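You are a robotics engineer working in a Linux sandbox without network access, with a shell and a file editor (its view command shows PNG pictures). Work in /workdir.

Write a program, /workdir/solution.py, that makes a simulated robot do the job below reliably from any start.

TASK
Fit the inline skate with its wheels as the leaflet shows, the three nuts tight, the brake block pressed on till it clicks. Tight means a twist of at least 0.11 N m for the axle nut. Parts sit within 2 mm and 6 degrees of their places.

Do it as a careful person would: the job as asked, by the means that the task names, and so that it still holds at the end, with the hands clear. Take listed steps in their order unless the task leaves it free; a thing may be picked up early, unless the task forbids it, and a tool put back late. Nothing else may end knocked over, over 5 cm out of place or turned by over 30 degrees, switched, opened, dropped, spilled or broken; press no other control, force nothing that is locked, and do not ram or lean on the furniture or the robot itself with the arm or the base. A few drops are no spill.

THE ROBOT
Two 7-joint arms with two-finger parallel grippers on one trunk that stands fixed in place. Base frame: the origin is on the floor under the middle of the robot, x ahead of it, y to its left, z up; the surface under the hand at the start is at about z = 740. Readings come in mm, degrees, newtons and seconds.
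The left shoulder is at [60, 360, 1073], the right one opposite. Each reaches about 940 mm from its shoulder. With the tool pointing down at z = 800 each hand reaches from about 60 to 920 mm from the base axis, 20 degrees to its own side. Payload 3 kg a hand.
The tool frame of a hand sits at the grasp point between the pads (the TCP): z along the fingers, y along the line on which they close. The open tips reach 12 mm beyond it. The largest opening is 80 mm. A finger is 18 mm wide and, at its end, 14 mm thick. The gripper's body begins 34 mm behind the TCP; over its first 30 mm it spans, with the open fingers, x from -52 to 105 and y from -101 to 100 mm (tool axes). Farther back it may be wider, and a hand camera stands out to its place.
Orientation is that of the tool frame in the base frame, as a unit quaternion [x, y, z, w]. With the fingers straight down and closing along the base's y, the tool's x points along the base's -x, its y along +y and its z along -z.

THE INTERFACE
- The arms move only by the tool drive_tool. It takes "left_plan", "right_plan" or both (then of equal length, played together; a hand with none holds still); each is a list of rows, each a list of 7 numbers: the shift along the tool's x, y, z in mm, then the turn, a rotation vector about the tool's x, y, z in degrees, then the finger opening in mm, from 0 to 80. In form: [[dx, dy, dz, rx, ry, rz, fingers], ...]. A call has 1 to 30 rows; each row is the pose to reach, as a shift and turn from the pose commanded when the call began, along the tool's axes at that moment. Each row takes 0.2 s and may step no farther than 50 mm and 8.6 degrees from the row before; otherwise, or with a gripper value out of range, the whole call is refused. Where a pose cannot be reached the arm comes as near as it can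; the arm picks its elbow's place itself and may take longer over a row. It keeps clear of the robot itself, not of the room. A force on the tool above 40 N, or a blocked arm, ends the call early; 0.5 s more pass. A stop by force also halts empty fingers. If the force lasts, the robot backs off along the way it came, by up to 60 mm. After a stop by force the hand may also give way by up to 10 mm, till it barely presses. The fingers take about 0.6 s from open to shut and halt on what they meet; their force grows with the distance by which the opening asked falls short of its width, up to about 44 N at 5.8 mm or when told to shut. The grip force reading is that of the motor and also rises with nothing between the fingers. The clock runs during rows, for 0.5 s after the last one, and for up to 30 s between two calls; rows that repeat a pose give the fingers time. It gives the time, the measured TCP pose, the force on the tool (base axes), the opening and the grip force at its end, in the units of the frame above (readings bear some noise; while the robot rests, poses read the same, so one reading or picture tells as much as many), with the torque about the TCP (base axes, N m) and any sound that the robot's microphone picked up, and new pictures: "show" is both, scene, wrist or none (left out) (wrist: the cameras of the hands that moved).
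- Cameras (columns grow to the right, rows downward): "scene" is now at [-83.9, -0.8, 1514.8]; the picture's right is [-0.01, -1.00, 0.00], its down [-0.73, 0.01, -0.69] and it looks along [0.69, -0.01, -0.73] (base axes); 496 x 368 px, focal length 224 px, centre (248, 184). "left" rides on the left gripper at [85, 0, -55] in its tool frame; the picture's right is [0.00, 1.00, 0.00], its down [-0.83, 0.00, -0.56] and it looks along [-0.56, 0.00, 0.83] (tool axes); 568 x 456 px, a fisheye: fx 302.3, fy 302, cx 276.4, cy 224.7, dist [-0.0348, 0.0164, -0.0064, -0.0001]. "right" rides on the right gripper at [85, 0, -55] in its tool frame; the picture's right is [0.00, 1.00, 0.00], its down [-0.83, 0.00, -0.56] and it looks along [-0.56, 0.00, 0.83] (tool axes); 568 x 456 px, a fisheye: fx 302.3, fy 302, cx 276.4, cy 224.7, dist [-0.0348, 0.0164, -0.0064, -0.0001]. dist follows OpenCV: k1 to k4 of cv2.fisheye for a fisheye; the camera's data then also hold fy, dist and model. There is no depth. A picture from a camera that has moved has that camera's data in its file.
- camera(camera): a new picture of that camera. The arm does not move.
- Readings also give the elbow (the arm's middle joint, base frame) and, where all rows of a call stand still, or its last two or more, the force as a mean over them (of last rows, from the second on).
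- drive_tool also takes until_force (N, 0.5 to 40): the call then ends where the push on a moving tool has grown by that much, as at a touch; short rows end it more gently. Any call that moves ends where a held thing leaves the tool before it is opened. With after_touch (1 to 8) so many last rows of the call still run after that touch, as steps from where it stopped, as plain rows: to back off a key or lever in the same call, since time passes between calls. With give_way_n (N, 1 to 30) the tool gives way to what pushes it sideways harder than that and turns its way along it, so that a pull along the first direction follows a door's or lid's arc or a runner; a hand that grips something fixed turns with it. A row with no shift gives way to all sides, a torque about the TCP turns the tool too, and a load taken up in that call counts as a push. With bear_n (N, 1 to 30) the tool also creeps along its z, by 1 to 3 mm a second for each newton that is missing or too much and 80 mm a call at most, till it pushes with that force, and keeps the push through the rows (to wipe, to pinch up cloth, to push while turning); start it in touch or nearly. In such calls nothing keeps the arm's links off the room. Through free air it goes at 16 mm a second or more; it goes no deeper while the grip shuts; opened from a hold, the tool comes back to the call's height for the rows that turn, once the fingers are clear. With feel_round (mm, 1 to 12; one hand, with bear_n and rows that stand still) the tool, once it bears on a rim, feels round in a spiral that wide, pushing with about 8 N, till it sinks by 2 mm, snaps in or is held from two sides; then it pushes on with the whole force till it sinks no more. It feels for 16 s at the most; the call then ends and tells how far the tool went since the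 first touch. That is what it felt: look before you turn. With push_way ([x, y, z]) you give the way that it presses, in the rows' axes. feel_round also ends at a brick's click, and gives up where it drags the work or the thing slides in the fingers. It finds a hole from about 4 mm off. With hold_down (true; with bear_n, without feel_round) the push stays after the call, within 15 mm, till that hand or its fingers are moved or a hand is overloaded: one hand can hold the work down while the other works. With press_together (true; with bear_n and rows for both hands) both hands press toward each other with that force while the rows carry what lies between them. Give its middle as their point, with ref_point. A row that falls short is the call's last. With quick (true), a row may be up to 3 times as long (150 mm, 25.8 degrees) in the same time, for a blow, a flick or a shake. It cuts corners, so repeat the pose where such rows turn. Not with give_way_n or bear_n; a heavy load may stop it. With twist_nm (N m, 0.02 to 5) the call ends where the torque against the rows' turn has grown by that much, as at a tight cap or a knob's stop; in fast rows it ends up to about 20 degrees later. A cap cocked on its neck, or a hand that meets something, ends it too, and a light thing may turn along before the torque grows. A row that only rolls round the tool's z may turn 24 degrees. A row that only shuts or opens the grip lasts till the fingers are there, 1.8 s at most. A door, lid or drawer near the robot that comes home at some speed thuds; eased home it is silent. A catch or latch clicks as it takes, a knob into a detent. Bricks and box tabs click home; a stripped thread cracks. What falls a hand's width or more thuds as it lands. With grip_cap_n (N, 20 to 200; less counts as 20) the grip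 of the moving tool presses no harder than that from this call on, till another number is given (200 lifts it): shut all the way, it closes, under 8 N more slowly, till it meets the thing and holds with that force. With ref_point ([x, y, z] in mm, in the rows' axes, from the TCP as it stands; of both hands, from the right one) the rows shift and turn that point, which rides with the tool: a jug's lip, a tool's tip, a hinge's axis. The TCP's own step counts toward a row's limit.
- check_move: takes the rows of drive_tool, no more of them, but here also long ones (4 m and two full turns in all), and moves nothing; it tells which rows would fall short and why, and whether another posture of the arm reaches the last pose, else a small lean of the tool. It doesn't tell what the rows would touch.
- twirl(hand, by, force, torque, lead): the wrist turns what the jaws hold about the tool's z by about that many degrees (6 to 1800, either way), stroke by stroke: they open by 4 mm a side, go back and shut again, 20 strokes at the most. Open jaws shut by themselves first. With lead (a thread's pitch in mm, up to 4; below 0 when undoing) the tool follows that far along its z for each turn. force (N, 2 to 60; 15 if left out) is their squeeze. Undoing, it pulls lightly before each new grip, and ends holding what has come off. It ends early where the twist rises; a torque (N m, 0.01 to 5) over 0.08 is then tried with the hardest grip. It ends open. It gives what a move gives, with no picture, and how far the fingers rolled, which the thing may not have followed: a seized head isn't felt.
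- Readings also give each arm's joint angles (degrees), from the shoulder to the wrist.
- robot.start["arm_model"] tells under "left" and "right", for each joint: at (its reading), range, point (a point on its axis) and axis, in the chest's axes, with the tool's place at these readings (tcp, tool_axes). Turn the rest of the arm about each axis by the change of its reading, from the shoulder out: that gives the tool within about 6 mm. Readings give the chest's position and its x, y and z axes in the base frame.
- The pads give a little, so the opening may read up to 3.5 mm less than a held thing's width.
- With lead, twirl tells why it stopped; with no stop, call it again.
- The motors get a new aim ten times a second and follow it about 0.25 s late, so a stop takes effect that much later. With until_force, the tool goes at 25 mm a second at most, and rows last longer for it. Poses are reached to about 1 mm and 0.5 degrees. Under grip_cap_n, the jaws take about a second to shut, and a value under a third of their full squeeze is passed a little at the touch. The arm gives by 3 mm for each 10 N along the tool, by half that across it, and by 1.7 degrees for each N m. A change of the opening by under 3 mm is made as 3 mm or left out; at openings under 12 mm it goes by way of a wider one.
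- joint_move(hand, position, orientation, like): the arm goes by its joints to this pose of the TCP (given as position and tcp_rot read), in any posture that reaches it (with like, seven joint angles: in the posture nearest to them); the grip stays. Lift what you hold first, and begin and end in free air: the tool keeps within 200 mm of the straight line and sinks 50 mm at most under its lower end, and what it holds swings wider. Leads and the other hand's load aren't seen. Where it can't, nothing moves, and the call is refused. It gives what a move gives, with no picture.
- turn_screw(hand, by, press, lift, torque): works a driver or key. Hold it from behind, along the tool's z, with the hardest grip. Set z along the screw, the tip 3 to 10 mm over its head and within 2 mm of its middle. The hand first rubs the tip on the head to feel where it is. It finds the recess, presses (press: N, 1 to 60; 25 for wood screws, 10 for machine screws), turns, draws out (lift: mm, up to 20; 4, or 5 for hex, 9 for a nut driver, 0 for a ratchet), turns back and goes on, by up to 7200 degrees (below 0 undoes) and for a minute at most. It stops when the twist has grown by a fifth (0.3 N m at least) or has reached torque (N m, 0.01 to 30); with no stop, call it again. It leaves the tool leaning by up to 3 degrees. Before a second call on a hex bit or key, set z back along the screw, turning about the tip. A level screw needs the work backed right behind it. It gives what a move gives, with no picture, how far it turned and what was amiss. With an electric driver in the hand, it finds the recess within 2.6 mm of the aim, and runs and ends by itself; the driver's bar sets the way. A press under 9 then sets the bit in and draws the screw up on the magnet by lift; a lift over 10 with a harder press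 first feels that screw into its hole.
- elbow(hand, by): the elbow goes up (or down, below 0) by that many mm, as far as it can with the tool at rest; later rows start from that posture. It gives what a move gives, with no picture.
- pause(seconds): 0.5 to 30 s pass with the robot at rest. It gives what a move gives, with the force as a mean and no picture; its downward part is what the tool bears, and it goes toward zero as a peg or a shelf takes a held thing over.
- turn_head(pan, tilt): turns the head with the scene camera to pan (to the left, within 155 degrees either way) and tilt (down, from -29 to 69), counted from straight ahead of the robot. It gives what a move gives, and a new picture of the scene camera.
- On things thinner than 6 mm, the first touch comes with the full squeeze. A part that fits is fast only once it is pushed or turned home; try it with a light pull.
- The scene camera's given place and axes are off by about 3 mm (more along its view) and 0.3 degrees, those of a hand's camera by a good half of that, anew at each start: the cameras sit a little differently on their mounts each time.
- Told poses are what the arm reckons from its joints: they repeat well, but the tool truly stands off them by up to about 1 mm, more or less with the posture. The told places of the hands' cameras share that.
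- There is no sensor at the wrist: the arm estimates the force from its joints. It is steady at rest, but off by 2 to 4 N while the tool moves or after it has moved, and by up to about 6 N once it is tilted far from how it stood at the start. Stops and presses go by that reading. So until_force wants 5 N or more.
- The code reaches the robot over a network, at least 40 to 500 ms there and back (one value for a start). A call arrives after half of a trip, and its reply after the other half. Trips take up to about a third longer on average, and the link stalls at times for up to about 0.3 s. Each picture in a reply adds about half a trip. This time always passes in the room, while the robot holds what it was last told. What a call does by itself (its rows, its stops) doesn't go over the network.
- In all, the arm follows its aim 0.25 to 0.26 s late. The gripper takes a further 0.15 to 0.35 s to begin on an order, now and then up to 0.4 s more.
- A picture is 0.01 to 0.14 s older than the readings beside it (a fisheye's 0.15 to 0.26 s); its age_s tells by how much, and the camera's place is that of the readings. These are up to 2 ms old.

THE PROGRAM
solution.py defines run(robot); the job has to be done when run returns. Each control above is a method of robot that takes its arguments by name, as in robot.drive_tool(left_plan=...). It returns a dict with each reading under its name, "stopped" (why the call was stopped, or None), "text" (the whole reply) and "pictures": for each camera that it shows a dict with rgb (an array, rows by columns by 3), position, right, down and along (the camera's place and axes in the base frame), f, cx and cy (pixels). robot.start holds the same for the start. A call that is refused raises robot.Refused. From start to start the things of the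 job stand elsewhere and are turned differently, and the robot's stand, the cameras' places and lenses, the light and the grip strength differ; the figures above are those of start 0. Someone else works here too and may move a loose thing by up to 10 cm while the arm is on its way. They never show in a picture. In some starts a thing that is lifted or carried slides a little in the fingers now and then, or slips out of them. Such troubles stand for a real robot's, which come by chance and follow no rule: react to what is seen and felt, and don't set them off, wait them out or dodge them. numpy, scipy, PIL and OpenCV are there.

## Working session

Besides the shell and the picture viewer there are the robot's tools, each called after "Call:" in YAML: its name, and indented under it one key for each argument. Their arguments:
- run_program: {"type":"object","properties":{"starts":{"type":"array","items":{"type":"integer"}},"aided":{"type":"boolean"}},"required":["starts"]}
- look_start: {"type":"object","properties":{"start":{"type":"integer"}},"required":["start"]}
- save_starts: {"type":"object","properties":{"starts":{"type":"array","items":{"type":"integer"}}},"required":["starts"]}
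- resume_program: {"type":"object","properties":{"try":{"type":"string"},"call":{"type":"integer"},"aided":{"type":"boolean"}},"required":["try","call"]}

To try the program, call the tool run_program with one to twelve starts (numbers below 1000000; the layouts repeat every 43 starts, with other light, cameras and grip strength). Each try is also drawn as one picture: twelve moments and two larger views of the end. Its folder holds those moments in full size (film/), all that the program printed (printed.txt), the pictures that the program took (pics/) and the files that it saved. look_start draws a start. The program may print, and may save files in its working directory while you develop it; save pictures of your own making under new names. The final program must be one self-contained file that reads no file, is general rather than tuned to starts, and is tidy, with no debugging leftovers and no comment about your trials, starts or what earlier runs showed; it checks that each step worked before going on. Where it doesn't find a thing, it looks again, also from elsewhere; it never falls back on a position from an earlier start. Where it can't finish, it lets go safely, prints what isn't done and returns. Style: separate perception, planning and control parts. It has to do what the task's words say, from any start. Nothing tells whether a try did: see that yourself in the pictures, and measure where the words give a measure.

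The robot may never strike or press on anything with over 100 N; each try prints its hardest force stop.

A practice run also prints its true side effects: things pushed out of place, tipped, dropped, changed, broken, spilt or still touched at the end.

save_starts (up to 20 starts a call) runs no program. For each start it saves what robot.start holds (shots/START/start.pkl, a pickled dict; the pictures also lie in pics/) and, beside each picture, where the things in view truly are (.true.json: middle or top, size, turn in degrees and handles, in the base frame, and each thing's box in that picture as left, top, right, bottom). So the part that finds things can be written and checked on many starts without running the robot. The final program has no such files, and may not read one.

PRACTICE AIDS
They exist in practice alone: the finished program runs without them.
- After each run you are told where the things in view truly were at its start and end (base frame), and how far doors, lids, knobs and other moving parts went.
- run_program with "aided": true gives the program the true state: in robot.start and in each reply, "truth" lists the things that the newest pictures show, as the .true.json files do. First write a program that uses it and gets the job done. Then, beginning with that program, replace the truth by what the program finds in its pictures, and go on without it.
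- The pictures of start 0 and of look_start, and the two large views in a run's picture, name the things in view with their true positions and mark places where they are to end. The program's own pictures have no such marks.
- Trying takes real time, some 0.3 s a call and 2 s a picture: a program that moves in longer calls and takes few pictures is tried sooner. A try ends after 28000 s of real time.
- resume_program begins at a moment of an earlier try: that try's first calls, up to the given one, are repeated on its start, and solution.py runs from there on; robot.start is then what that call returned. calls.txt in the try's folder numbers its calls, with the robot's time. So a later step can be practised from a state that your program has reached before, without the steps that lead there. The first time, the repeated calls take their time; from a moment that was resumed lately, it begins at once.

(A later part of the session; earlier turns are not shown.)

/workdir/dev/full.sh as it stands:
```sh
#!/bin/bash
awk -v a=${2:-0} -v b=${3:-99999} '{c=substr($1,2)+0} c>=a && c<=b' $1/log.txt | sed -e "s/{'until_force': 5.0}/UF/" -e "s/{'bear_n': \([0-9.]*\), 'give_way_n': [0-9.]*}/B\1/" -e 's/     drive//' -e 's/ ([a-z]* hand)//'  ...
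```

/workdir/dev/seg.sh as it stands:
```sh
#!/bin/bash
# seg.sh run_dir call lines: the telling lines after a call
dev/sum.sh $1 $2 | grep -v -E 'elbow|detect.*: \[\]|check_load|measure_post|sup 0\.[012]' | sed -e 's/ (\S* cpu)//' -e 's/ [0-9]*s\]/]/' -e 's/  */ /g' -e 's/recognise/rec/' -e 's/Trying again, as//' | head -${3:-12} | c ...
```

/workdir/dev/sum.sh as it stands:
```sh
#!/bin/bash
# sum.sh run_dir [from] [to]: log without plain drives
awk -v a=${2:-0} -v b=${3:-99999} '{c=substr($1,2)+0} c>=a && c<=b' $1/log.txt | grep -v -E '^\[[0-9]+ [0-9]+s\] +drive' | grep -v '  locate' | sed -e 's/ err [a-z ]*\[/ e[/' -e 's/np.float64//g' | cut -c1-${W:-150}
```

```bash
cd /workdir && for a in "402 425" "409 293" "410 355" "403 201" "394 321" "401 476" "403 343" "397 1870" "409 2868" "402 2812"; do set -- $a; echo "== $a"; dev/seg.sh runs/042_start$1 $2 10 | grep -v -E 'DROP|test let|find_on' | sed -e 's/views //' | head -6; done; dev/full.sh runs/042_start392 88 95 | cut -c1-150
```

```text
== 402 425
[427] TRUE 5 spacer [ 5.9 -121.2 5.7] tilt 90
[439] rec spacer 3 [ 6.3 -122.9 5.4] tilt 0.0 sup 0.46 n 66 e[ 0.4 -1.7 -0.3] tilt 90
[439] rec spacer 2 [120.5 219.3 8.8] tilt 0.0 sup 0.60 n 44 e[ 0.4 4.3 -3.9] tilt 0 
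[439] detect spacer wanted 1: [([120.5, 219.3, 5.0], 0)]
[448] rec spacer 2 [120.4 215. 12.7] tilt 0.0 sup 0.67 n 60 e[ 0.4 -0.1 -0. ] tilt 0 
[455] pick spacer left ok=True h-90 t0 open 27 exact True rel 0 cost 1002.8 
== 409 293
[296] TRUE 4 spacer [-55.8 -71.7 -6.1] tilt 90
[308] rec spacer 3 [121.5 219.9 8.4] tilt 0.0 sup 0.57 n 66 e[ 1.4 4.6 -4.4] tilt 0 
[308] detect spacer wanted 1: [([121.5, 219.9, 5.0], 0)] 
[317] rec spacer 2 [120. 279.8 12.6] tilt 0.0 sup 0.63 n 60 e[-0.1 -0.5 -0.2] tilt 0 
[327] pick spacer left ok=True h0 t0 open 27 exact True rel 0 cost 1000.1 
[338] try_on spacer ok=True height -32.4 (seat -31.2) 
== 410 355
[358] TRUE 4 spacer [ 26.1 -13.5 6.1] tilt 90
[369] rec spacer 3 [ 24.1 -12.4 -1.3] tilt 88.9 sup 0.53 n 72 e[-1.9 1.1 -7.4] tilt 90
[369] rec spacer 2 [121.3 283.4 12.3] tilt 0.0 sup 0.55 n 44 e[ 1. 3.3 -0.8] tilt 0 
[369] detect spacer wanted 1: [([121.3, 283.4, 12.3], 0)]
[378] rec spacer 2 [120.5 215.2 13.2] tilt 0.0 sup 0.64 n 60 e[-0.3 0.1 0.1] tilt 0 
[388] pick spacer left ok=True h45 t0 open 27 exact True rel 0 cost 1001.5 
== 403 201
[204] TRUE 3 bearing [20.6 60.3 10.6] tilt 90
[214] rec bearing 2 [ 59.2 351.2 6.7] tilt 0.0 sup 0.53 n 60 e[-1. 6.1 -3.9] tilt 0
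[214] rec bearing 3 [ 108.4 -133.3 5.3] tilt 84.3 sup 0.36 n 87 
[214] rec bearing 3 [ 58.6 284. 8. ] tilt 0.0 sup 0.48 n 91 e[-1.5 3.8 -2.7] tilt 0
[214] rec bearing 3 [ 59.5 221.2 4.5] tilt 0.0 sup 0.37 n 95 e[-0.4 6.1 -6.1] tilt 0
[214] detect bearing wanted 1: [([59.2, 351.2, 3.5], 0)]
== 394 321
[324] TRUE 4 spacer [ 54. -23.6 5.5] tilt 90
[334] rec spacer 3 [ 54.2 -24. 4.7] tilt 88.3 sup 0.79 n 72 e[ 0.2 -0.4 -0.8] tilt 90
[334] detect spacer wanted 1: [([54.2, -24.0, 6.6], 88)]
[338] NOPLAN spacer [ 54.2 -24. 6.6] tilt 88
[343] rec spacer 2 [120. 279.8 13. ] tilt 0.0 sup 0.68 n 60 e[-0.1 0.4 0.5] tilt 0 
[349] pick spacer left ok=True h-0 t0 open 27 exact False rel 0 cost 1025.2 
== 401 476
[479] TRUE 6 spacer [23.3 78.2 5.5] tilt 90
[489] rec spacer 3 [23.3 78.1 6.9] tilt 87.6 sup 0.69 n 72 e[-0. -0.1 1.4] tilt 90
[489] detect spacer wanted 1: [([23.3, 78.1, 6.7], 88)]
[493] NOPLAN spacer [23.3 78.1 6.7] tilt 88
[499] rec spacer 3 [21.5 77. 7.3] tilt 87.9 sup 0.58 n 72 e[-1.8 -1.1 1.8] tilt 90
[499] detect spacer wanted 1: [([21.5, 77.0, 6.7], 88)]
== 403 343
[346] TRUE 5 spacer [ 67.2 -101.8 5.6] tilt 90
[358] rec spacer 3 [ 67.5 -101.6 5.4] tilt 88.3 sup 0.73 n 72 e[ 0.3 0.3 -0.2] tilt 90
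[358] detect spacer wanted 1: [([67.5, -101.6, 6.6], 88)]
[369] rec spacer 2 [ 67.4 -101.7 5.8] tilt 87.5 sup 0.67 n 71 e[0.2 0.1 0.2] tilt 90 
[374] pick spacer right ok=False h11 t25 open 21 exact False rel -50 cost 79.0 
[380] rec spacer 2 [ 67.3 -102. 5.9] tilt 87.9 sup 0.65 n 71 e[ 0.1 -0.1 0.3] tilt 90 
== 397 1870
[1873] TRUE 12 washer [ -65.1 -101.5 -11. ] tilt 0
[1883] rec washer 3 [109.1 165.2 11.6] tilt 0.0 sup 0.35 n 60 
[1883] rec washer 2 [244.6 -35.4 -5. ] tilt 40.9 sup 0.52 n 40 
[1891] rec washer 3 [307. -45.8 -9.5] tilt 33.0 sup 0.35 n 60 
[1895] rec washer 2 [115.4 158.9 11. ] tilt 32.4 sup 0.37 n 40 
[1895] rec washer 2 [ 192.7 -457.4 -12.3] tilt 33.7 sup 0.55 n 40 
== 409 2868
[2872] TRUE 16 brake block [ 53.2 132.3 16.9] tilt 88
[2904] rec brake block 2 [ 58.7 139.3 9.2] tilt 91.6 sup 0.62 n 60 e[ 5.5 7.1 -7.7] tilt 88
[2904] rec brake block 2 [ -97.2 -375.7 -8. ] tilt 80.9 sup 0.52 n 60 
[2904] rec brake block 2 [ -95. -231.8 2. ] tilt 81.4 sup 0.41 n 76 
[2904] detect brake block wanted 1: [([-95.0, -231.8, 6.7], 81)]
[2936] rec brake block 2 [ 58.5 146.2 7.1] tilt 92.7 sup 0.50 n 60 
== 402 2812
[2815] TRUE 18 brake block [56.4 69.9 16.7] tilt 88
[2829] rec brake block 3 [56.7 69.9 16.2] tilt 86.1 sup 0.61 n 112 e[ 0.3 0. -0.5] tilt 88
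[2829] detect brake block wanted 1: [([56.7, 69.9, 17.8], 86)]
[2835] NOPLAN brake block [56.7 69.9 17.8] tilt 86
[2842] rec brake block 3 [57.1 69.5 11.3] tilt 89.9 sup 0.45 n 112 e[ 0.7 -0.4 -5.4] tilt 88
[2842] detect brake block wanted 1: [([57.1, 69.5, 17.0], 90)]
[88 181s] r 3  [654.2  -1.9 789.1] h-0.3 t31.8 w 0.0 F [ 2. -0.  0.] e3  
[89 182s] r 2  [654.2  -1.9 789.2] h-0.3 t31.8 w 0.0 F [ 2. -0.  0.] e3  
[90 185s] r 12 UF [654.1  -1.9 773.8] h-0.3 t31.8 w 0.0 F [1. 2. 1.] e3 row 10: TOUCH 
[91 188s] r 8 {'bear_n': 9.0, 'push_way': [0.5299192642332048, 2.168404344971009e-19, 0.8480480961564262]} [644.4  15.6 769.3] h-0.3 t31.9 w 0.0 F [ 0
[92 189s] r 2  [644.1  15.2 797.4] h-0.3 t31.8 w 0.0 F [-0. -0. -1.] e3  
[93 193s] r 15  [ 429.8 -480.5  999.8] h0.1 t0.3 w 80.0 F [ 1. -1.  1.] e2  
[94 197s] l 14  [638.9  14.4 900.9] h-0.2 t14.9 w 79.6 F [ 2. -2.  0.] e12  
[95 197s] TRUE 1 bearing [65.9 -6.1  2.7] tilt 0
```

```bash
cd /workdir && ls && ls dev | head -80 && wc -l src/*.py && cat dev/build.sh
```

```text
__pycache__
dev
pics
runs
shots
solution.py
src
start0
ba0.py
base.py
build.sh
cam.py
clean.py
clean_041.py
collect.py
diagA.py
drop.py
drop2.py
drops.py
exp.py
fit0.py
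full.sh
g0.py
geo.py
last.sh
lib.py
lint.py
mounts.pkl
posts.py
seg.sh
src_035
src_037
src_039
src_041
stop1.py
stop2.py
stop3.py
sub.py
sum.sh
trace.py
  113 src/a_head.py
  152 src/b_model.py
  252 src/c_view.py
   34 src/d_cal.py
  165 src/e_detect.py
  440 src/f_plan.py
  179 src/g_control.py
  510 src/h_job.py
 1845 total
#!/bin/bash
# build.sh [hooks...]: writes solution.py, with dev hooks appended if named
cd /workdir/src; cat a_head.py b_model.py c_view.py d_cal.py e_detect.py f_plan.py g_control.py h_job.py > /workdir/dev/clean.py
cp /workdir/dev/clean.py /workdir/solution.py
for h in "$@"; do cat /workdir/dev/$h.py >> /workdir/solution.py; done
python3 -m py_compile /workdir/solution.py && wc -l /workdir/solution.py
```

```bash
cd /workdir && cat src/a_head.py src/b_model.py
```

```text
"""Fits an inline skate with its bearings, spacers, wheels, plate, washers, nuts and brake block.

Lengths are in mm, angles in degrees and forces in N. The file has five parts: the model of the
kit and of the robot, perception, planning, control, and the job that ties them together.
"""
from copy import copy
from dataclasses import dataclass, field, replace
from functools import cached_property
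from itertools import product
from typing import Callable

import cv2
import numpy as np
from scipy import ndimage
from scipy.optimize import least_squares
from scipy.spatial.transform import Rotation

# ---------------------------------------------------------------------------------------------
# Geometry
# ---------------------------------------------------------------------------------------------

UP = np.array([0.0, 0.0, 1.0])


def vec(x=0.0, y=0.0, z=0.0):
    return np.array([x, y, z], float)


def at_height(point, z):
    return vec(point[0], point[1], z)


def apart(a, b):
    """The distance between two points as seen from above."""
    return float(np.hypot(a[0] - b[0], a[1] - b[1]))


def turn(axis, angle):
    return Rotation.from_euler(axis, angle, degrees=True)


def facing_down(yaw=0.0, pitch=0.0):
    """A tool orientation: fingers down, turned by yaw, their tips swung ahead by pitch."""
    return turn('z', yaw) * turn('y', 180.0 - pitch)


def heading_of(rotation):
    """The yaw of a tool orientation."""
    across = rotation.apply(vec(y=1.0))
    return float(np.degrees(np.arctan2(-across[0], across[1])))


def circle(radius, z, count):
    angle = np.arange(count) * 2 * np.pi / count
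    return np.column_stack([radius * np.cos(angle), radius * np.sin(angle), np.full(count, z)])


def grid(area, cell, z=0.0):
    xs, ys = np.arange(area[0], area[1], cell), np.arange(area[2], area[3], cell)
    return np.stack(np.meshgrid(xs, ys, [z], indexing='ij'), axis=-1)[:, :, 0]


@dataclass(frozen=True, eq=False)
class Pose:
    position: np.ndarray
    rotation: Rotation = field(default_factory=Rotation.identity)

    def to_world(self, points):
        return np.asarray(points, float) @ self.rotation.as_matrix().T + self.position

    def to_local(self, points):
        return (np.asarray(points, float) - self.position) @ self.rotation.as_matrix()

    def shifted(self, shift):
        return Pose(self.position + shift, self.rotation)

    def raised_to(self, z):
        return Pose(at_height(self.position, z), self.rotation)

    def compose(self, inner):
        return Pose(self.to_world(inner.position), self.rotation * inner.rotation)

    def relative(self, other):
        return Pose(self.to_local(other.position), self.rotation.inv() * other.rotation)

    def is_near(self, other, distance, angle):
        step = self.relative(other)
        return np.linalg.norm(step.position) < distance and np.degrees(step.rotation.magnitude()) < angle

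    @property
    def axis(self):
        return self.rotation.apply(UP)

    @property
    def tilt(self):
        return float(np.degrees(np.arccos(np.clip(self.axis[2], -1.0, 1.0))))

    @property
    def yaw(self):
        ahead = self.rotation.apply(vec(1.0))
        return float(np.degrees(np.arctan2(ahead[1], ahead[0])))


def between(start, goal, step, angle):
    """Tool poses from just after start up to goal, at most one step and one angle apart."""
    headings = [heading_of(pose.rotation) for pose in (start, goal)]
    first, last = (turn('z', -heading) * pose.rotation for heading, pose in zip(headings, (start, goal)))
    swing = (last * first.inv()).as_rotvec(degrees=True)
    shift, spin = goal.position - start.position, headings[1] - headings[0]
    count = int(np.ceil(max(np.linalg.norm(shift) / step, (abs(spin) + np.linalg.norm(swing)) / angle, 1)))
    return [Pose(start.position + share * shift,
                 turn('z', headings[0] + share * spin) * Rotation.from_rotvec(share * swing, degrees=True) * first)
            for share in np.arange(1, count + 1) / count]


# ---------------------------------------------------------------------------------------------
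# Model of the robot, in the axes of a hand's tool
# ---------------------------------------------------------------------------------------------

SIDES = {'left': 1.0, 'right': -1.0}
SHOULDER = vec(60.0, 360.0, 1073.0)
WRIST_BACK, WRIST_OFFSET, ARM_LENGTH = 207.0, 88.0, 719.4
EASY_YAW = {'left': -60.0, 'right': 60.0}       # about the middle of each wrist's range
TIP, WIDEST = 12.0, 80.0                        # how far the fingers reach, and how far they open
PITCHES = (0, 10, 18, 25, 32, -12, -25, -38, -50)       # leans that leave the fingertips lowest
# Cross-sections of a finger: z, half its width, and from where to where it lies outside the pad.
FINGER_SECTIONS = ((TIP, 8.0, (0.7, 12.0)), (5.0, 9.0, (0.7, 15.0)), (-6.0, 9.0, (0.7, 18.0)),
                   (-7.0, 9.0, (5.0, 19.0)), (-20.0, 11.0, (10.0, 27.0)), (-34.0, 12.0, (16.0, 36.0)))
HAND_BODY = np.vstack([
    [(x, y, z) for x, z in ((-25, -50), (-17, -34), (-6, -34), (6, -34), (17, -34), (25, -50))
     for y in range(-100, 101, 10)],
    [(x, y, z) for x, z in ((-52, -45), (-41, -45), (-30, -45), (36, -56), (47, -56), (58, -56), (70, -56),
                            (78, -52), (87, -48), (96, -58), (105, -68)) for y in range(-30, 31, 10)],
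    circle(60.0, -120.0, 12), circle(60.0, -200.0, 12)])
CAMERA_MOUNT = Pose(vec(85.0, 0.0, -55.0), turn('y', -34.19) * turn('z', 90.0))
LENS_RADIUS, PALM_ROW, PALM_BEND = 300, 422, 0.0007     # the part of a picture that shows the room


# ---------------------------------------------------------------------------------------------
# Model of the kit. Its frame lies on the board under the middle of the plate, x toward the boot.
# ---------------------------------------------------------------------------------------------

@dataclass(frozen=True, eq=False)
class Shape:
    """The edges of a part, about its own z axis."""
    rings: tuple = ()       # (radius, z) or (radius, z, x, y): circles that show as edges
    drums: tuple = ()       # (radius, bottom, top): cylinders whose flanks show as edges
    covers: tuple = ()      # (radius, bottom, top): cylinders that only hide what is behind them
    lines: tuple = ()       # (start, end): straight edges

    def raised(self, by):
        return Shape(tuple((radius, z + by, *rest) for radius, z, *rest in self.rings),
                     tuple((radius, bottom + by, top + by) for radius, bottom, top in self.drums),
                     tuple((radius, bottom + by, top + by) for radius, bottom, top in self.covers),
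                     tuple((start + by * UP, end + by * UP) for start, end in self.lines))

    def __add__(self, other):
        return Shape(self.rings + other.rings, self.drums + other.drums,
                     self.covers + other.covers, self.lines + other.lines)


def on_both_faces(height, *radii):
    return tuple((radius, z) for radius in radii for z in (-height / 2, height / 2))


@dataclass(frozen=True, eq=False)
class Kind:
    """A kind of part. Its frame lies in its middle."""
    name: str
    count: int
    shape: Shape
    width: float
    height: float
    grip: float             # how far above its middle the tool holds it
    colour: Callable        # of redness, yellowness and brightness: how well a pixel matches
    patch: tuple            # the radii between which that colour shows from above
    length: float = 0.0     # by how much it is longer than wide
    has_top: bool = False   # whether it matters which way up it is

    @property
    def is_flat(self):
        return self.height < 5


BEARING = Kind('bearing', 6, Shape(on_both_faces(7, 6.2, 9.45) + ((11, -3.5), (4.5, 3.5)), ((11, -3.5, 3.5),)),
               width=22, height=7, grip=9.5, patch=(6, 9.5),
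               colour=lambda red, yellow, light: (red - yellow / 1.9 > 0.09) & (yellow < 0.05))
SPACER = Kind('spacer', 3, Shape(on_both_faces(10, 6.4, 4.1), ((6.4, -5, 5),)),
              width=13, height=10, grip=8.5, patch=(0, 6.5),
              colour=lambda red, yellow, light: (yellow - 1.9 * red > 0.15) & (yellow > 0.12))
WHEEL = Kind('wheel', 3, Shape(on_both_faces(23, 17.7, 11), covers=((17.7, -11.5, 11.5), (28, -6, 6))),
             width=60, height=23, grip=5.5, patch=(19, 29),
             colour=lambda red, yellow, light: (red > 0.2) & (yellow > 0.12))
HOLE_RADIUS, HOLES = 3.4, [vec(0, y, 2) for y in (-80, 0, 80)]
# Of the plate's long edges only short pieces count, lest any straight edge should pass for it.
PLATE_END = [vec(x, y, 2) for x, y in ((15.8, 87.2), (13.1, 93.7), (6.6, 96.4),
                                       (-6.6, 96.4), (-13.1, 93.7), (-15.8, 87.2))]
PLATE_EDGES = [(start * vec(1, side, 1), end * vec(1, side, 1))
               for start, end in zip(PLATE_END, PLATE_END[1:]) for side in (-1, 1)]
PLATE_EDGES += [(vec(x, y - 6, 1.8), vec(x, y + 6, 1.8)) for x in (-15.8, 15.8) for y in (-65, 0, 65)]
PLATE = Kind('plate', 1, Shape(tuple((HOLE_RADIUS, z, x, y) for x, y, z in HOLES), lines=tuple(PLATE_EDGES)),
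             width=32, height=4, grip=9.3, patch=(0, 15), length=162,
             colour=lambda red, yellow, light: (red < -0.09) & (yellow < -0.17))
WASHER = Kind('washer', 3, Shape(on_both_faces(2, 9, 3.6), ((9, -1, 1),)),
              width=18, height=2, grip=9.5, patch=(4, 9),
              colour=lambda red, yellow, light: (red < -0.05) & (yellow < -0.11) & (light > -0.9))
NUT = Kind('nut', 3, Shape(((10.5, 8), (10.5, -3.3), (3.3, 8), (8, -8), (3.5, -8)), ((10.5, -3.3, 8), (8, -8, -3.3))),
           width=21.5, height=16, grip=10, patch=(0, 10), has_top=True,
           colour=lambda red, yellow, light: (red < -0.08) * (yellow < -0.15) * np.clip(-light, 0, 1))
BLOCK = Kind('brake block', 1, Shape(((17, 11), (17, -12.5), (5.5, -12.5)), ((17, -12.5, 11),)),
             width=34, height=25, grip=14, patch=(0, 16), has_top=True,
             colour=lambda red, yellow, light: (np.abs(red + 0.075) < 0.04) & (yellow - 1.9 * red > 0.03))
WOOD_TINT, WOOD_SPREAD = np.array([0.2, 0.34, 4.9]), np.array([0.11, 0.18, 0.8])

# The axles and the brake stud, from their tips down.
AXLE = Shape(((2.1, 0), (3.9, -20), (3.9, -43.3), (6.9, -45)), ((3, -20, -0.8), (3.9, -43.3, -20)))
AXLE_OVER_PLATE = Shape(((2.3, 0), (3, -1.3)), ((3, -14.5, -1.3),))
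STUD = Shape(((4.3, 0), (5, -17)), ((5, -17, -0.8),))
AXLE_TIPS = {'middle axle': vec(101, -10, 81.5), 'toe axle': vec(101, -90, 81.5), 'heel axle': vec(101, 70, 81.5)}
STUD_TIP = vec(97.5, 128, 54.5)
SKATE_LEAN = turn('y', 0.9)


@dataclass(frozen=True, eq=False)
class Step:
    """One step of the leaflet."""
    name: str
    kind: Kind
    seat: float             # where the part's middle ends, from the tip of its axle or stud
    caught: float           # how far its underside must pass that tip for it to be threaded
    press: float = 0.0      # the force that brings it down while it is held
    prod: float = 12.0      # the opening at which the fingertips push it home
    tight: bool = False     # whether it needs that push even if it seems to be down
    yaw: float = 0.0        # how the hand is turned meanwhile, for its fingers to miss what is fitted nearby


LOWER_BEARING = Step('lower bearing', BEARING, seat=-39.7, caught=8, tight=True)
SPACER_STEP = Step('spacer', SPACER, seat=-31.2, caught=15, press=10, prod=10.5)
WHEEL_STEP = Step('wheel', WHEEL, seat=-31.3, caught=30, press=10, prod=24, tight=True)
UPPER_BEARING = Step('upper bearing', BEARING, seat=-22.7, caught=8, tight=True)
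PLATE_STEP = Step('plate', PLATE, seat=-16.5, caught=10, press=10, tight=True)
WASHER_STEP = Step('washer', WASHER, seat=-13.6, caught=8, press=6)
NUT_STEP = Step('nut', NUT, seat=-4.7, caught=4)
BLOCK_STEP = Step('brake block', BLOCK, seat=-3.5, caught=2.5, press=18, prod=0, tight=True, yaw=-50)
THREAD_PITCH, THREAD_TURNS = 1.0, 5.6   # a nut runs freely for at least so many turns
TIGHTENING_TORQUE = 0.22                # N m, twice what the task asks

TABLE_HEIGHT, TABLE_FRONT, BOARD_THICKNESS = 740.0, 450.0, 12.0
BOARD = (-45.0, 295.0, -440.0, 440.0)
PEG_ROWS = ((BEARING, 0, 11.5), (BEARING, 60, 11.5), (SPACER, 120, 13.0), (WASHER, 180, 13.0))
PEGGED = [(kind, vec(x, y, z)) for kind, x, z in PEG_ROWS for y in (215, 280, 345)]
PLATE_REST = vec(0, 0, 12.0)
PEGS = [place[:2] for _, place in PEGGED] + [(20, y) for y in (-215, -275, -335)]
# What stands about the parts: x from, x to, y from, y to, height.
SKATE = ((79, 136, -119, 147, 38), (126, 136, -85, 80, 66),         # cradle and frame, then the boot
         (136, 290, 15, 112, 96), (136, 255, -35, 15, 96), (136, 228, -75, -35, 92),
         (136, 205, -112, -75, 88), (136, 178, -128, -112, 72))
RAILS = ((-22, 22, -52, -38, 12), (-22, 22, 38, 52, 12))
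BASKET = ((170, 480, 452, 640, 115),)
# The leaflet leans behind the board. Its frame lies in the middle of its foot, z up along its face.
LEAFLET_WIDTH, LEAFLET_LENGTH = 434.0, 300.0
LEAFLET_CORNERS = [vec(0, y * LEAFLET_WIDTH / 2, z * LEAFLET_LENGTH) for y, z in ((-1, 0), (1, 0), (1, 1), (-1, 1))]
LEAFLET = Shape(lines=tuple(zip(LEAFLET_CORNERS, np.roll(LEAFLET_CORNERS, 1, axis=0))))
LEAFLET_STAND = Pose(vec(345, 0, -BOARD_THICKNESS), turn('y', 35.0))
LEAFLET_PLAY, LEAFLET_MARGIN = 140.0, 30.0      # how far aside it may stand, and how far to keep from its face
```

```bash
cd /workdir && cat src/c_view.py src/d_cal.py src/e_detect.py
```

```text
# ---------------------------------------------------------------------------------------------
# Perception
# ---------------------------------------------------------------------------------------------

EDGE_FLOOR = 2.0            # grey levels a pixel: weaker gradients count as grain
RUN_PIXELS = 7.0            # the length of one run of an outline
CLEAR_SUPPORT, FAINT_SUPPORT = 0.55, 0.36
LEVEL = 4.0                 # a part that leans by less counts as level
SEARCH_AREA = (-100, 420, -520, 520)


class View:
    """One picture of a hand's camera, with the pose and the opening that the hand had."""

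    def __init__(self, picture, tool, opening, mount):
        self.picture, self.tool, self.opening = picture, tool, opening
        self.camera = tool.compose(mount)
        self.focal = np.array([picture['f'], picture['fy']])
        self.centre = np.array([picture['cx'], picture['cy']])
        self.rgb = picture['rgb'].astype(np.float32)

    def remounted(self, mount):
        """The same picture, for a camera that sits on the hand as given."""
        view = copy(self)
        view.camera = self.tool.compose(mount)
        return view

    def carried_to(self, tool):
        """The same picture, as it would show a held part with the hand at another pose."""
        view = copy(self)
        view.tool, view.camera = tool, tool.compose(self.tool.relative(self.camera))
        return view

    def project(self, points):
        local = self.camera.to_local(points)
        across = np.maximum(np.hypot(local[..., 0], local[..., 1]), 1e-9)
        angle = np.arctan2(across, local[..., 2])
        k1, k2, k3, k4 = self.picture['dist']
        square = angle * angle
        radius = angle * (1 + square * (k1 + square * (k2 + square * (k3 + square * k4))))
        return self.centre + self.focal * local[..., :2] * (radius / across)[..., None]

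    @staticmethod
    def sample(image, pixels):
        """The values of an image at pixel places of any array shape."""
        flat = pixels.reshape(-1, 2).astype(np.float32)
        count = len(flat)
        padded = np.pad(flat, ((0, -count % 1024 + 1024), (0, 0))).reshape(-1, 1024, 2)
        values = cv2.remap(image, padded, None, cv2.INTER_LINEAR)
        return values.reshape(padded.shape[0] * 1024, -1)[:count].reshape(
            pixels.shape[:-1] + image.shape[2:])

    def sees(self, points):
        """Which points fall in the picture, clear of the hand itself."""
        return self.sample(self.open_sight, self.project(points)) > 0.99

    @cached_property
    def open_sight(self):
        rows, columns = self.rgb.shape[:2]
        mask = np.zeros((rows, columns), np.uint8)
        cv2.circle(mask, tuple(int(v) for v in self.centre), LENS_RADIUS, 1, -1)
        palm = PALM_ROW - PALM_BEND * (np.arange(columns) - self.centre[0]) ** 2
        mask[np.arange(rows)[:, None] > palm] = mask[:3] = mask[:, :3] = mask[:, -3:] = 0
        for side in (-1, 1):
            corners = [self.project(self.tool.to_world(
                [(x, side * (self.opening / 2 + y), z) for x in (-half, half) for y in span]))
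                for z, half, span in FINGER_SECTIONS]
            for lower, upper in zip(corners, corners[1:]):
                hull = cv2.convexHull(np.vstack([lower, upper]).round().astype(np.int32))
                cv2.fillConvexPoly(mask, hull, 0)
        return cv2.erode(mask, np.ones((3, 3), np.uint8)).astype(np.float32)

    @cached_property
    def slopes(self):
        """The gradients of brightness and of two colour differences, by their local strength."""
        red, green, blue = cv2.split(cv2.GaussianBlur(self.rgb, (0, 0), 0.7))
        channels = cv2.merge([(red + 2 * green + blue) / 4, 1.5 * (red - green), green - blue])
        along_u = cv2.Sobel(channels, cv2.CV_32F, 1, 0) / 8
        along_v = cv2.Sobel(channels, cv2.CV_32F, 0, 1) / 8
        energy = cv2.GaussianBlur((along_u ** 2 + along_v ** 2).sum(axis=2), (0, 0), 3.0)
        scale = 1 / np.sqrt(energy + EDGE_FLOOR ** 2)[..., None]
        return along_u * scale, along_v * scale

    @cached_property
    def tints(self):
        """Redness, yellowness and brightness of each pixel, as logarithms against the bare board."""
        smooth = cv2.GaussianBlur(self.rgb, (0, 0), 0.7)
        red, green, blue = np.log(smooth + 6).transpose(2, 0, 1)
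        tints = np.dstack([red - green, green - blue, green])
        exposed = (smooth[..., 0] < 247) | (smooth[..., 1] < 175)
        below = at_height(self.tool.position, TABLE_HEIGHT) + grid((-150, 150, -150, 150), 6.0)
        pixels = self.project(below[self.sees(below) & (below[..., 0] > TABLE_FRONT)])
        samples = self.sample(np.where(exposed[..., None], tints, 0.0), pixels)
        wood = samples[(np.abs(samples - WOOD_TINT) < WOOD_SPREAD).all(axis=1)]
        reference = np.median(wood, axis=0) if len(wood) > 60 else WOOD_TINT
        return np.where(exposed[..., None], tints - reference, 0.0).astype(np.float32)

    def colour_match(self, kind):
        return kind.colour(*self.tints.transpose(2, 0, 1)).astype(np.float32)

    def edge_strength(self, pixels, normals):
        """How strongly runs of pixels (last but one axis) lie on an edge with these normals."""
        along_u, along_v = (self.sample(slope, pixels) for slope in self.slopes)
        across = along_u * normals[..., :1] + along_v * normals[..., 1:]
        return np.linalg.norm(across.mean(axis=-2), axis=-1)


class HeadView(View):
    """One picture of the head's camera."""

    def __init__(self, picture):
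        axes = np.column_stack([picture['right'], picture['down'], picture['along']])
        camera = Pose(np.array(picture['position'], float), Rotation.from_matrix(axes))
        super().__init__({'fy': picture['f'], **picture}, camera, 0.0, Pose(vec()))
        self.open_sight = np.ones(self.rgb.shape[:2], np.float32)

    def project(self, points):
        local = self.camera.to_local(points)
        return self.centre + self.focal * local[..., :2] / local[..., 2:]


def hidden_by_drums(points, eye, drums):
    """Which points are hidden from the eye by the drums of a shape, all in the shape's frame."""
    way = eye - points
    rise = np.where(np.abs(way[..., 2]) < 1e-6, 1e-6, way[..., 2])
    nearest = -(points[..., :2] * way[..., :2]).sum(-1) / ((way[..., :2] ** 2).sum(-1) + 1e-9)
    hidden = np.zeros(points.shape[:-1], bool)
    for radius, bottom, top in drums:
        ends = np.sort([(z - points[..., 2]) / rise for z in (bottom + 0.1, top - 0.1)], axis=0)
        first, last = np.maximum(ends[0], 0.0), np.minimum(ends[1], 1.0)
        closest = points + way * np.clip(nearest, first, np.maximum(first, last))[..., None]
        hidden |= (first < last) & (np.hypot(closest[..., 0], closest[..., 1]) < radius - 0.1)
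    return hidden


def outline(shape, eye, run_length):
    """The edges of a shape that show from the eye, cut into runs of four points."""
    bearing = np.arctan2(eye[1], eye[0])
    curves = []
    for radius, z, *offset in shape.rings:
        count = 4 * int(np.clip(2 * np.pi * radius / run_length, 8, 40))
        angle = bearing + (np.arange(count) + 0.5) * 2 * np.pi / count
        ring = np.column_stack([radius * np.cos(angle), radius * np.sin(angle), np.full(count, z)])
        curves.append(ring + vec(*offset))
    lines = list(shape.lines)
    for radius, bottom, top in shape.drums:
        if top - bottom > 3 and np.hypot(*eye[:2]) > 2 * radius:
            for side in (-1, 1):
                angle = bearing + side * np.arccos(radius / np.hypot(*eye[:2]))
                foot = radius * vec(np.cos(angle), np.sin(angle))
                lines.append((foot + UP * (bottom + 0.5), foot + UP * (top - 0.5)))
    for start, end in np.array(lines, float):
        way = (end - start) / np.linalg.norm(end - start)
        seen = np.linalg.norm(np.cross(end - start, eye - start)) / np.linalg.norm(eye - start)
        count = 4 * int(np.clip(round(seen / run_length), 1, 24))
        curves.append(np.linspace(start + 0.2 * way, end - 0.2 * way, count))
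    runs = np.vstack(curves).reshape(-1, 4, 3)
    return runs[~hidden_by_drums(runs, eye, shape.drums + shape.covers).any(axis=1)]


class Trace:
    """The outline that a shape would have in one view."""

    def __init__(self, view, shape, pose):
        eye = pose.to_local(view.camera.position)
        runs = outline(shape, eye, RUN_PIXELS * np.linalg.norm(eye) / view.focal[0])
        self.view = view
        self.runs = runs[view.sees(pose.to_world(runs)).all(axis=1)]
        tangents = np.gradient(view.project(pose.to_world(self.runs)), axis=1)
        normals = np.stack([-tangents[..., 1], tangents[..., 0]], axis=-1)
        self.normals = normals / (np.linalg.norm(normals, axis=-1, keepdims=True) + 1e-9)

    def pixels(self, pose):
        return self.view.project(pose.to_world(self.runs))

    def scores(self, pose, shifts):
        """The summed edge strength for each shift of the pose."""
        pixels = self.view.project(pose.to_world(self.runs) + shifts[:, None, None])
        return self.view.edge_strength(pixels, self.normals).sum(axis=1)

    def offsets(self, pose):
        """For each run: how many pixels beside it the nearest edge lies, and how clear that is."""
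        steps = np.arange(-2.5, 2.6, 0.5)
        pixels = self.pixels(pose) + steps[:, None, None, None] * self.normals
        profile = self.view.edge_strength(pixels, self.normals)
        before, middle, after = profile[:-2], profile[1:-1], profile[2:]
        peaks = np.where((middle > before) & (middle >= after), middle, 0.0)
        best = np.argmax(peaks * np.exp(-steps[1:-1, None] ** 2 / 6), axis=0), np.arange(len(self.runs))
        bend = np.minimum(before[best] - 2 * middle[best] + after[best], -1e-6)
        fraction = np.clip((before[best] - after[best]) / (2 * bend), -0.5, 0.5)
        return steps[1:-1][best[0]] + 0.5 * fraction, np.clip((peaks[best] - 0.25) / 0.5, 0.0, 1.0)


@dataclass(frozen=True)
class Fit:
    """A pose found in pictures."""
    pose: Pose
    support: float = 0.0    # the share of the outline that lies on edges
    runs: int = 0           # how many runs of outline were in sight


def nudged(pose, change):
    """A pose shifted along, and then turned about, the base's axes."""
    return Pose(pose.position + change[:3], Rotation.from_rotvec(change[3:], degrees=True) * pose.rotation)


def best_shift(views, shape, pose, reach, rise=0.0):
    """The pose within reach sideways and within rise in height whose outline meets most edges."""
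    traces = [Trace(view, shape, pose) for view in views]
    step = max(0.5, 1.6 * min(np.linalg.norm(view.camera.position - pose.position) / view.focal[0]
                              for view in views))
    level, upright = (np.arange(-round(span / step), round(span / step) + 1) * step for span in (reach, rise))
    shifts = np.stack(np.meshgrid(level, level, upright), axis=-1).reshape(-1, 3)
    shifts = shifts[np.hypot(shifts[:, 0], shifts[:, 1]) <= reach + step / 2]
    batches = np.array_split(shifts, 1 + len(shifts) // 200)
    scores = [sum(trace.scores(pose, batch) for trace in traces) for batch in batches]
    return pose.shifted(shifts[np.argmax(np.concatenate(scores))])


def refine(views, shape, pose, freedom):
    """Draws a shape's outline onto the nearest edges in all views.

    freedom tells how far the pose may well be off: three shifts and three turns.
    """
    freedom = np.maximum(np.array(freedom, float), 1e-6)
    change = np.zeros(6)
    for width in (1.2, 0.8, 0.6, 0.6):
        current = nudged(pose, change)
        traces = [trace for trace in (Trace(view, shape, current) for view in views) if len(trace.runs)]
        if not traces:
            return Fit(pose)
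        offsets, clarity = (np.concatenate(values) for values in zip(*(t.offsets(current) for t in traces)))
        slopes = np.column_stack([np.concatenate([
            ((t.pixels(nudged(pose, change + 0.1 * unit)) - t.pixels(current)) * t.normals).sum(-1).mean(-1)
            for t in traces]) / 0.1 for unit in np.eye(6)])
        step = np.zeros(6)
        for _ in range(4):
            misses = offsets - slopes @ step
            weights = clarity / (1 + (misses / width) ** 2) ** 2
            normal = slopes.T @ (slopes * weights[:, None]) + np.diag(freedom ** -2)
            step = np.linalg.solve(normal, slopes.T @ (weights * offsets) - change / freedom ** 2)
        change += step
    support = np.sum(clarity * np.exp(-(misses / 0.9) ** 2)) / max(len(misses), 12)
    return Fit(nudged(pose, change), float(support), len(misses))


def locate(views, shape, guess, reach, rise=0.0, tilt=0.0, spin=0.0):
    """Finds a shape near a guess of its pose."""
    start = best_shift(views, shape, guess, reach, rise)
    return refine(views, shape, start, (3.0, 3.0, min(rise, 3.0), tilt, tilt, spin))


def calibrate(views, shape, marks, guess):
    """Finds how the camera sits on the hand, from a level pattern seen with the hand turned various ways.

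    The marks are the pattern's places in its own frame, and the guess of that frame must have
    the right height. Returns the camera's mount and the pattern's pose, or None.
    """
    def unpack(values):
        return nudged(CAMERA_MOUNT, values[:6]), nudged(guess, np.insert(values[6:], 3, (0.0, 0.0)))

    def misses(values):
        mount, pattern = unpack(values)
        errors = [view.remounted(mount).project(pattern.to_world(mark)) - pixel
                  for view, mark, pixel in sightings]
        return np.append(np.ravel(errors) / 0.4, values / (3, 3, 3, 0.2, 0.2, 0.2, 9, 9, 0.25, 3))

    values = np.zeros(10)
    for reach in (9.0, 2.5):
        mount, pattern = unpack(values)
        sightings = []
        for view in views:
            mounted = view.remounted(mount)
            for mark in marks:
                place = pattern.to_world(mark)
                if np.linalg.norm(place - mounted.camera.position) < 240:
                    fit = locate([mounted], shape, Pose(place), reach)
                    if fit.support > 0.3:
                        sightings.append((view, mark, mounted.project(fit.pose.position)))
        if len(sightings) < 7:
            return None
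        result = least_squares(misses, values, loss='soft_l1')
        values = result.x
    return unpack(values) if np.median(np.abs(result.fun[:-10])) < 1.5 else None


@dataclass(frozen=True, eq=False)
class Thing:
    """A part that still lies about."""
    kind: Kind
    pose: Pose


def colour_response(views, kind, points, cell):
    """How much each point of a grid looks like a patch of a kind's colour, and at which turn of the patch."""
    inner, outer = kind.patch
    span = cell * int((outer + 12 + kind.length / 2) / cell)
    offsets = grid((-span, span + 1, -span, span + 1), cell)
    best, turns = np.zeros(points.shape[:2]), np.zeros(points.shape[:2])
    for view in views:
        way = view.camera.position - points
        seen = view.sees(points) & (way[..., 2] > 0.55 * np.linalg.norm(way, axis=-1))
        match = seen * view.sample(view.colour_match(kind), view.project(points))
        for angle in range(-90, 90, 6) if kind.length else (0,):
            x, y, _ = Pose(vec(), turn('z', angle)).to_local(offsets).transpose(2, 0, 1)
            radius = np.hypot(x, np.maximum(np.abs(y) - kind.length / 2, 0))
            patch, border = (inner <= radius) & (radius <= outer), np.abs(radius - outer - 8) <= 3
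            inside, *beside = (cv2.filter2D(match, -1, mask / mask.sum()) for mask in [patch] + [
                border & side for side in (x > 0, x < 0, y > kind.length / 2, y < -kind.length / 2)])
            response = inside - np.max(beside, axis=0)
            turns = np.where(response > best, angle, turns)
            best = np.maximum(best, response)
    return best, turns


def colour_share(views, kind, pose):
    """How much of a part at this pose has the colour of its kind."""
    ring = circle(np.mean(kind.patch), 0.0, 12)
    points = pose.to_world(np.vstack([ring + vec(y=share * kind.length) for share in (-0.3, 0.3)]))
    shares = [view.sample(view.colour_match(kind), view.project(points))[view.sees(points)] for view in views]
    return np.concatenate(shares + [[0.0]]).mean()


def find_kit(view):
    """The kit's frame, from the pattern of the six red bearings in one view, or None."""
    marks = np.array([place for kind, place in PEGGED if kind is BEARING])
    middle, board, cell = marks.mean(axis=0), TABLE_HEIGHT + BOARD_THICKNESS, 1.5
    points = at_height(view.camera.position, board) + grid((-300, 400, -350, 350), cell, middle[2] + 3.5)
    response, _ = colour_response([view], BEARING, points, cell)
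    response = np.minimum(ndimage.maximum_filter(response, 3), 0.5) + 0.2 * response
    best, frame = 0.0, None
    for yaw in range(-40, 41, 2):
        shifts = np.round(turn('z', yaw).apply(marks - middle)[:, :2] / cell).astype(int)
        score = np.mean([np.roll(response, -shift, axis=(0, 1)) for shift in shifts], axis=0)
        if score.max() > best:
            best = score.max()
            found = points[np.unravel_index(score.argmax(), score.shape)]
            frame = Pose(at_height(found - turn('z', yaw).apply(middle), board), turn('z', yaw))
    if frame is None:
        return None

    def supports(place):
        return np.array([locate([view], kind.shape, Pose(place.to_world(mark)), 3.0).support for kind, mark in PEGGED])

    one_peg_off = [frame.shifted(frame.rotation.apply(vec(x, y))) for x, y in ((60, 0), (-60, 0), (0, 65), (0, -65))]
    seen = supports(frame)
    is_best = all(seen.sum() > supports(other).sum() for other in one_peg_off)
    return frame if is_best and np.sum(seen[:len(marks)] > 0.3) >= 5 else None


def find_leaflet(view, kit):
    """The leaflet's frame in a picture of the head's camera, or None."""
    stand = kit.compose(LEAFLET_STAND)
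    best = max((locate([view], LEAFLET, Pose(stand.position, turn('z', yaw) * stand.rotation), LEAFLET_PLAY, spin=2.0)
                for yaw in range(-9, 10, 3)), key=lambda fit: fit.support)
    return best.pose if best.support > 0.45 else None


def block_is_reversed(views, pose):
    """Whether the dark hole of the brake block shows at the other end than this pose would have it."""
    evidence = 0.0
    for view, end in product(views, (-1, 1)):
        middle, face = (pose.to_world(circle(radius, end * BLOCK.height / 2, 12)) for radius in (2.0, 10.0))
        way = view.camera.position - middle[0]
        if end * way @ pose.axis > 0.4 * np.linalg.norm(way) and view.sees(middle).all():
            dark, light = (np.median(view.sample(view.rgb, view.project(ring))) + 6 for ring in (middle, face))
            evidence += end * (np.log(light / dark) - 0.45)
    return evidence > 0


def recognise(views, kind, guess, reach, rise):
    """Finds a part near a guess, whichever way it lies. It has to show in every view."""
    def tried(rotation, slack, limit=np.inf):
        fit = locate(views, kind.shape, Pose(guess.position, rotation), min(reach, limit), rise, slack, slack)
        if fit.pose.tilt > 90 and not kind.has_top:
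            fit = replace(fit, pose=Pose(fit.pose.position, fit.pose.rotation * turn('x', 180)))
        return fit

    def merit(fit):
        leans = LEVEL < fit.pose.tilt < 180 - LEVEL
        return (fit.support - 0.3 - 0.06 * leans) * fit.runs

    fits = [tried(turn('z', guess.yaw) if kind.length else Rotation.identity(), 3.0 if kind.length else 0.0)]
    if kind.has_top:
        fits.append(tried(turn('x', 180), 0.0))
    if kind.length:
        leaning = [tried(turn('z', guess.yaw) * turn(axis, sign * lean), 4.0)
                   for axis, lean in (('y', 16), ('y', 28), ('x', 7)) for sign in (-1, 1)]
        fits += [fit for fit in leaning if fit.support > CLEAR_SUPPORT]
    else:
        fits.append(tried(guess.rotation, 8.0))
        is_there = any(colour_share([view], kind, guess) > 0.2 for view in views)
        if is_there and max(fit.support for fit in fits) < CLEAR_SUPPORT:
            leans = (15, 30) + (() if kind.is_flat else (90,)) + ((150,) if kind.has_top else ())
            fits += [tried(turn('z', way) * turn('y', lean), 8.0, 5.0) for lean in leans for way in range(0, 360, 30)]
    best = max(fits, key=merit)
    if kind is BLOCK and block_is_reversed(views, best.pose):
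        best = replace(best, pose=Pose(best.pose.position, best.pose.rotation * turn('x', 180)))
    if best.pose.tilt < LEVEL:
        level = Pose(best.pose.position, turn('z', best.pose.yaw))
        best = refine(views, kind.shape, level, (1, 1, 1, 0, 0, 1.0 if kind.length else 0))
    single = [refine([view], kind.shape, best.pose, (0.5, 0.5, 0.5, 0, 0, 0)) for view in views]
    return best if all(fit.support > 0.2 or fit.runs < 12 for fit in single) else Fit(best.pose)


def locate_load(views, kind, tool, held):
    """Finds a held part near a pose in the tool's frame. It may have slid, and a long one may have tipped."""
    slack, leans, enough = (1.0, range(-12, 13, 3), 0.65) if kind.length else (0.0, (0,), FAINT_SUPPORT)
    pads = held.position[2] * UP
    guesses = [tool.compose(Pose(pads, turn('y', lean))).compose(held.shifted(-pads)) for lean in leans]
    fits = []
    for reach, rise in ((2.5, slack), (10.0, 2.0 + 2 * slack)):
        fits += [locate(views, kind.shape, guess, reach, rise, slack, slack) for guess in guesses]
        best = max(fits, key=lambda fit: fit.support)
        if best.support > enough:
            break
    return best


def measure_post(views, post, reach):
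    """Corrects the place of a post's tip if the views bear it out. Returns their support."""
    fit = locate(views, post.shape(), post.tip, reach, 1.5, 0.3)
    if fit.support > 0.3:
        post.tip = Pose(fit.pose.position, post.tip.rotation)
    return fit.support


def detect(views, kind, site, wanted):
    """Up to so many parts of a kind, not yet known to the site, that the views show."""
    cell = 3.0 if kind.length else 1.5
    places = grid(SEARCH_AREA, cell, kind.height / 2 + 3)
    places[..., 2] += site.floor_under(places)
    response, turns = colour_response(views, kind, site.kit.to_world(places), cell)
    response[~site.may_hold_parts(places)] = 0
    peaks = (response == ndimage.maximum_filter(response, int(1.2 * kind.width / cell))) & (response > 0.2)
    fits = []
    for index in sorted(zip(*np.nonzero(peaks)), key=lambda index: -response[index])[:wanted + 3]:
        guess = site.kit.compose(Pose(places[index] - 3 * UP, turn('z', turns[index])))
        near = sorted((view for view in views if view.sees(guess.position[None])[0]),
                      key=lambda view: apart(view.camera.position, guess.position))[:3]
        if len(near) < 2 or any(apart(guess.position, fit.pose.position) < 0.7 * kind.width for fit in fits):
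            continue
        fit = recognise(near, kind, guess, 7.0, 9.0)
        gap = site.height_over_floor(fit.pose.to_world(body_points(kind)), margin=-6.0)
        if fit.support > FAINT_SUPPORT and -6 < gap < 14 and colour_share(near, kind, fit.pose) > 0.3:
            fits.append(replace(fit, pose=fit.pose.shifted(-gap * UP)) if gap < 6 else fit)
        if sum(fit.support > CLEAR_SUPPORT for fit in fits) == wanted:
            break
    return [Thing(kind, fit.pose) for fit in sorted(fits, key=lambda fit: -fit.support)[:wanted]]
```

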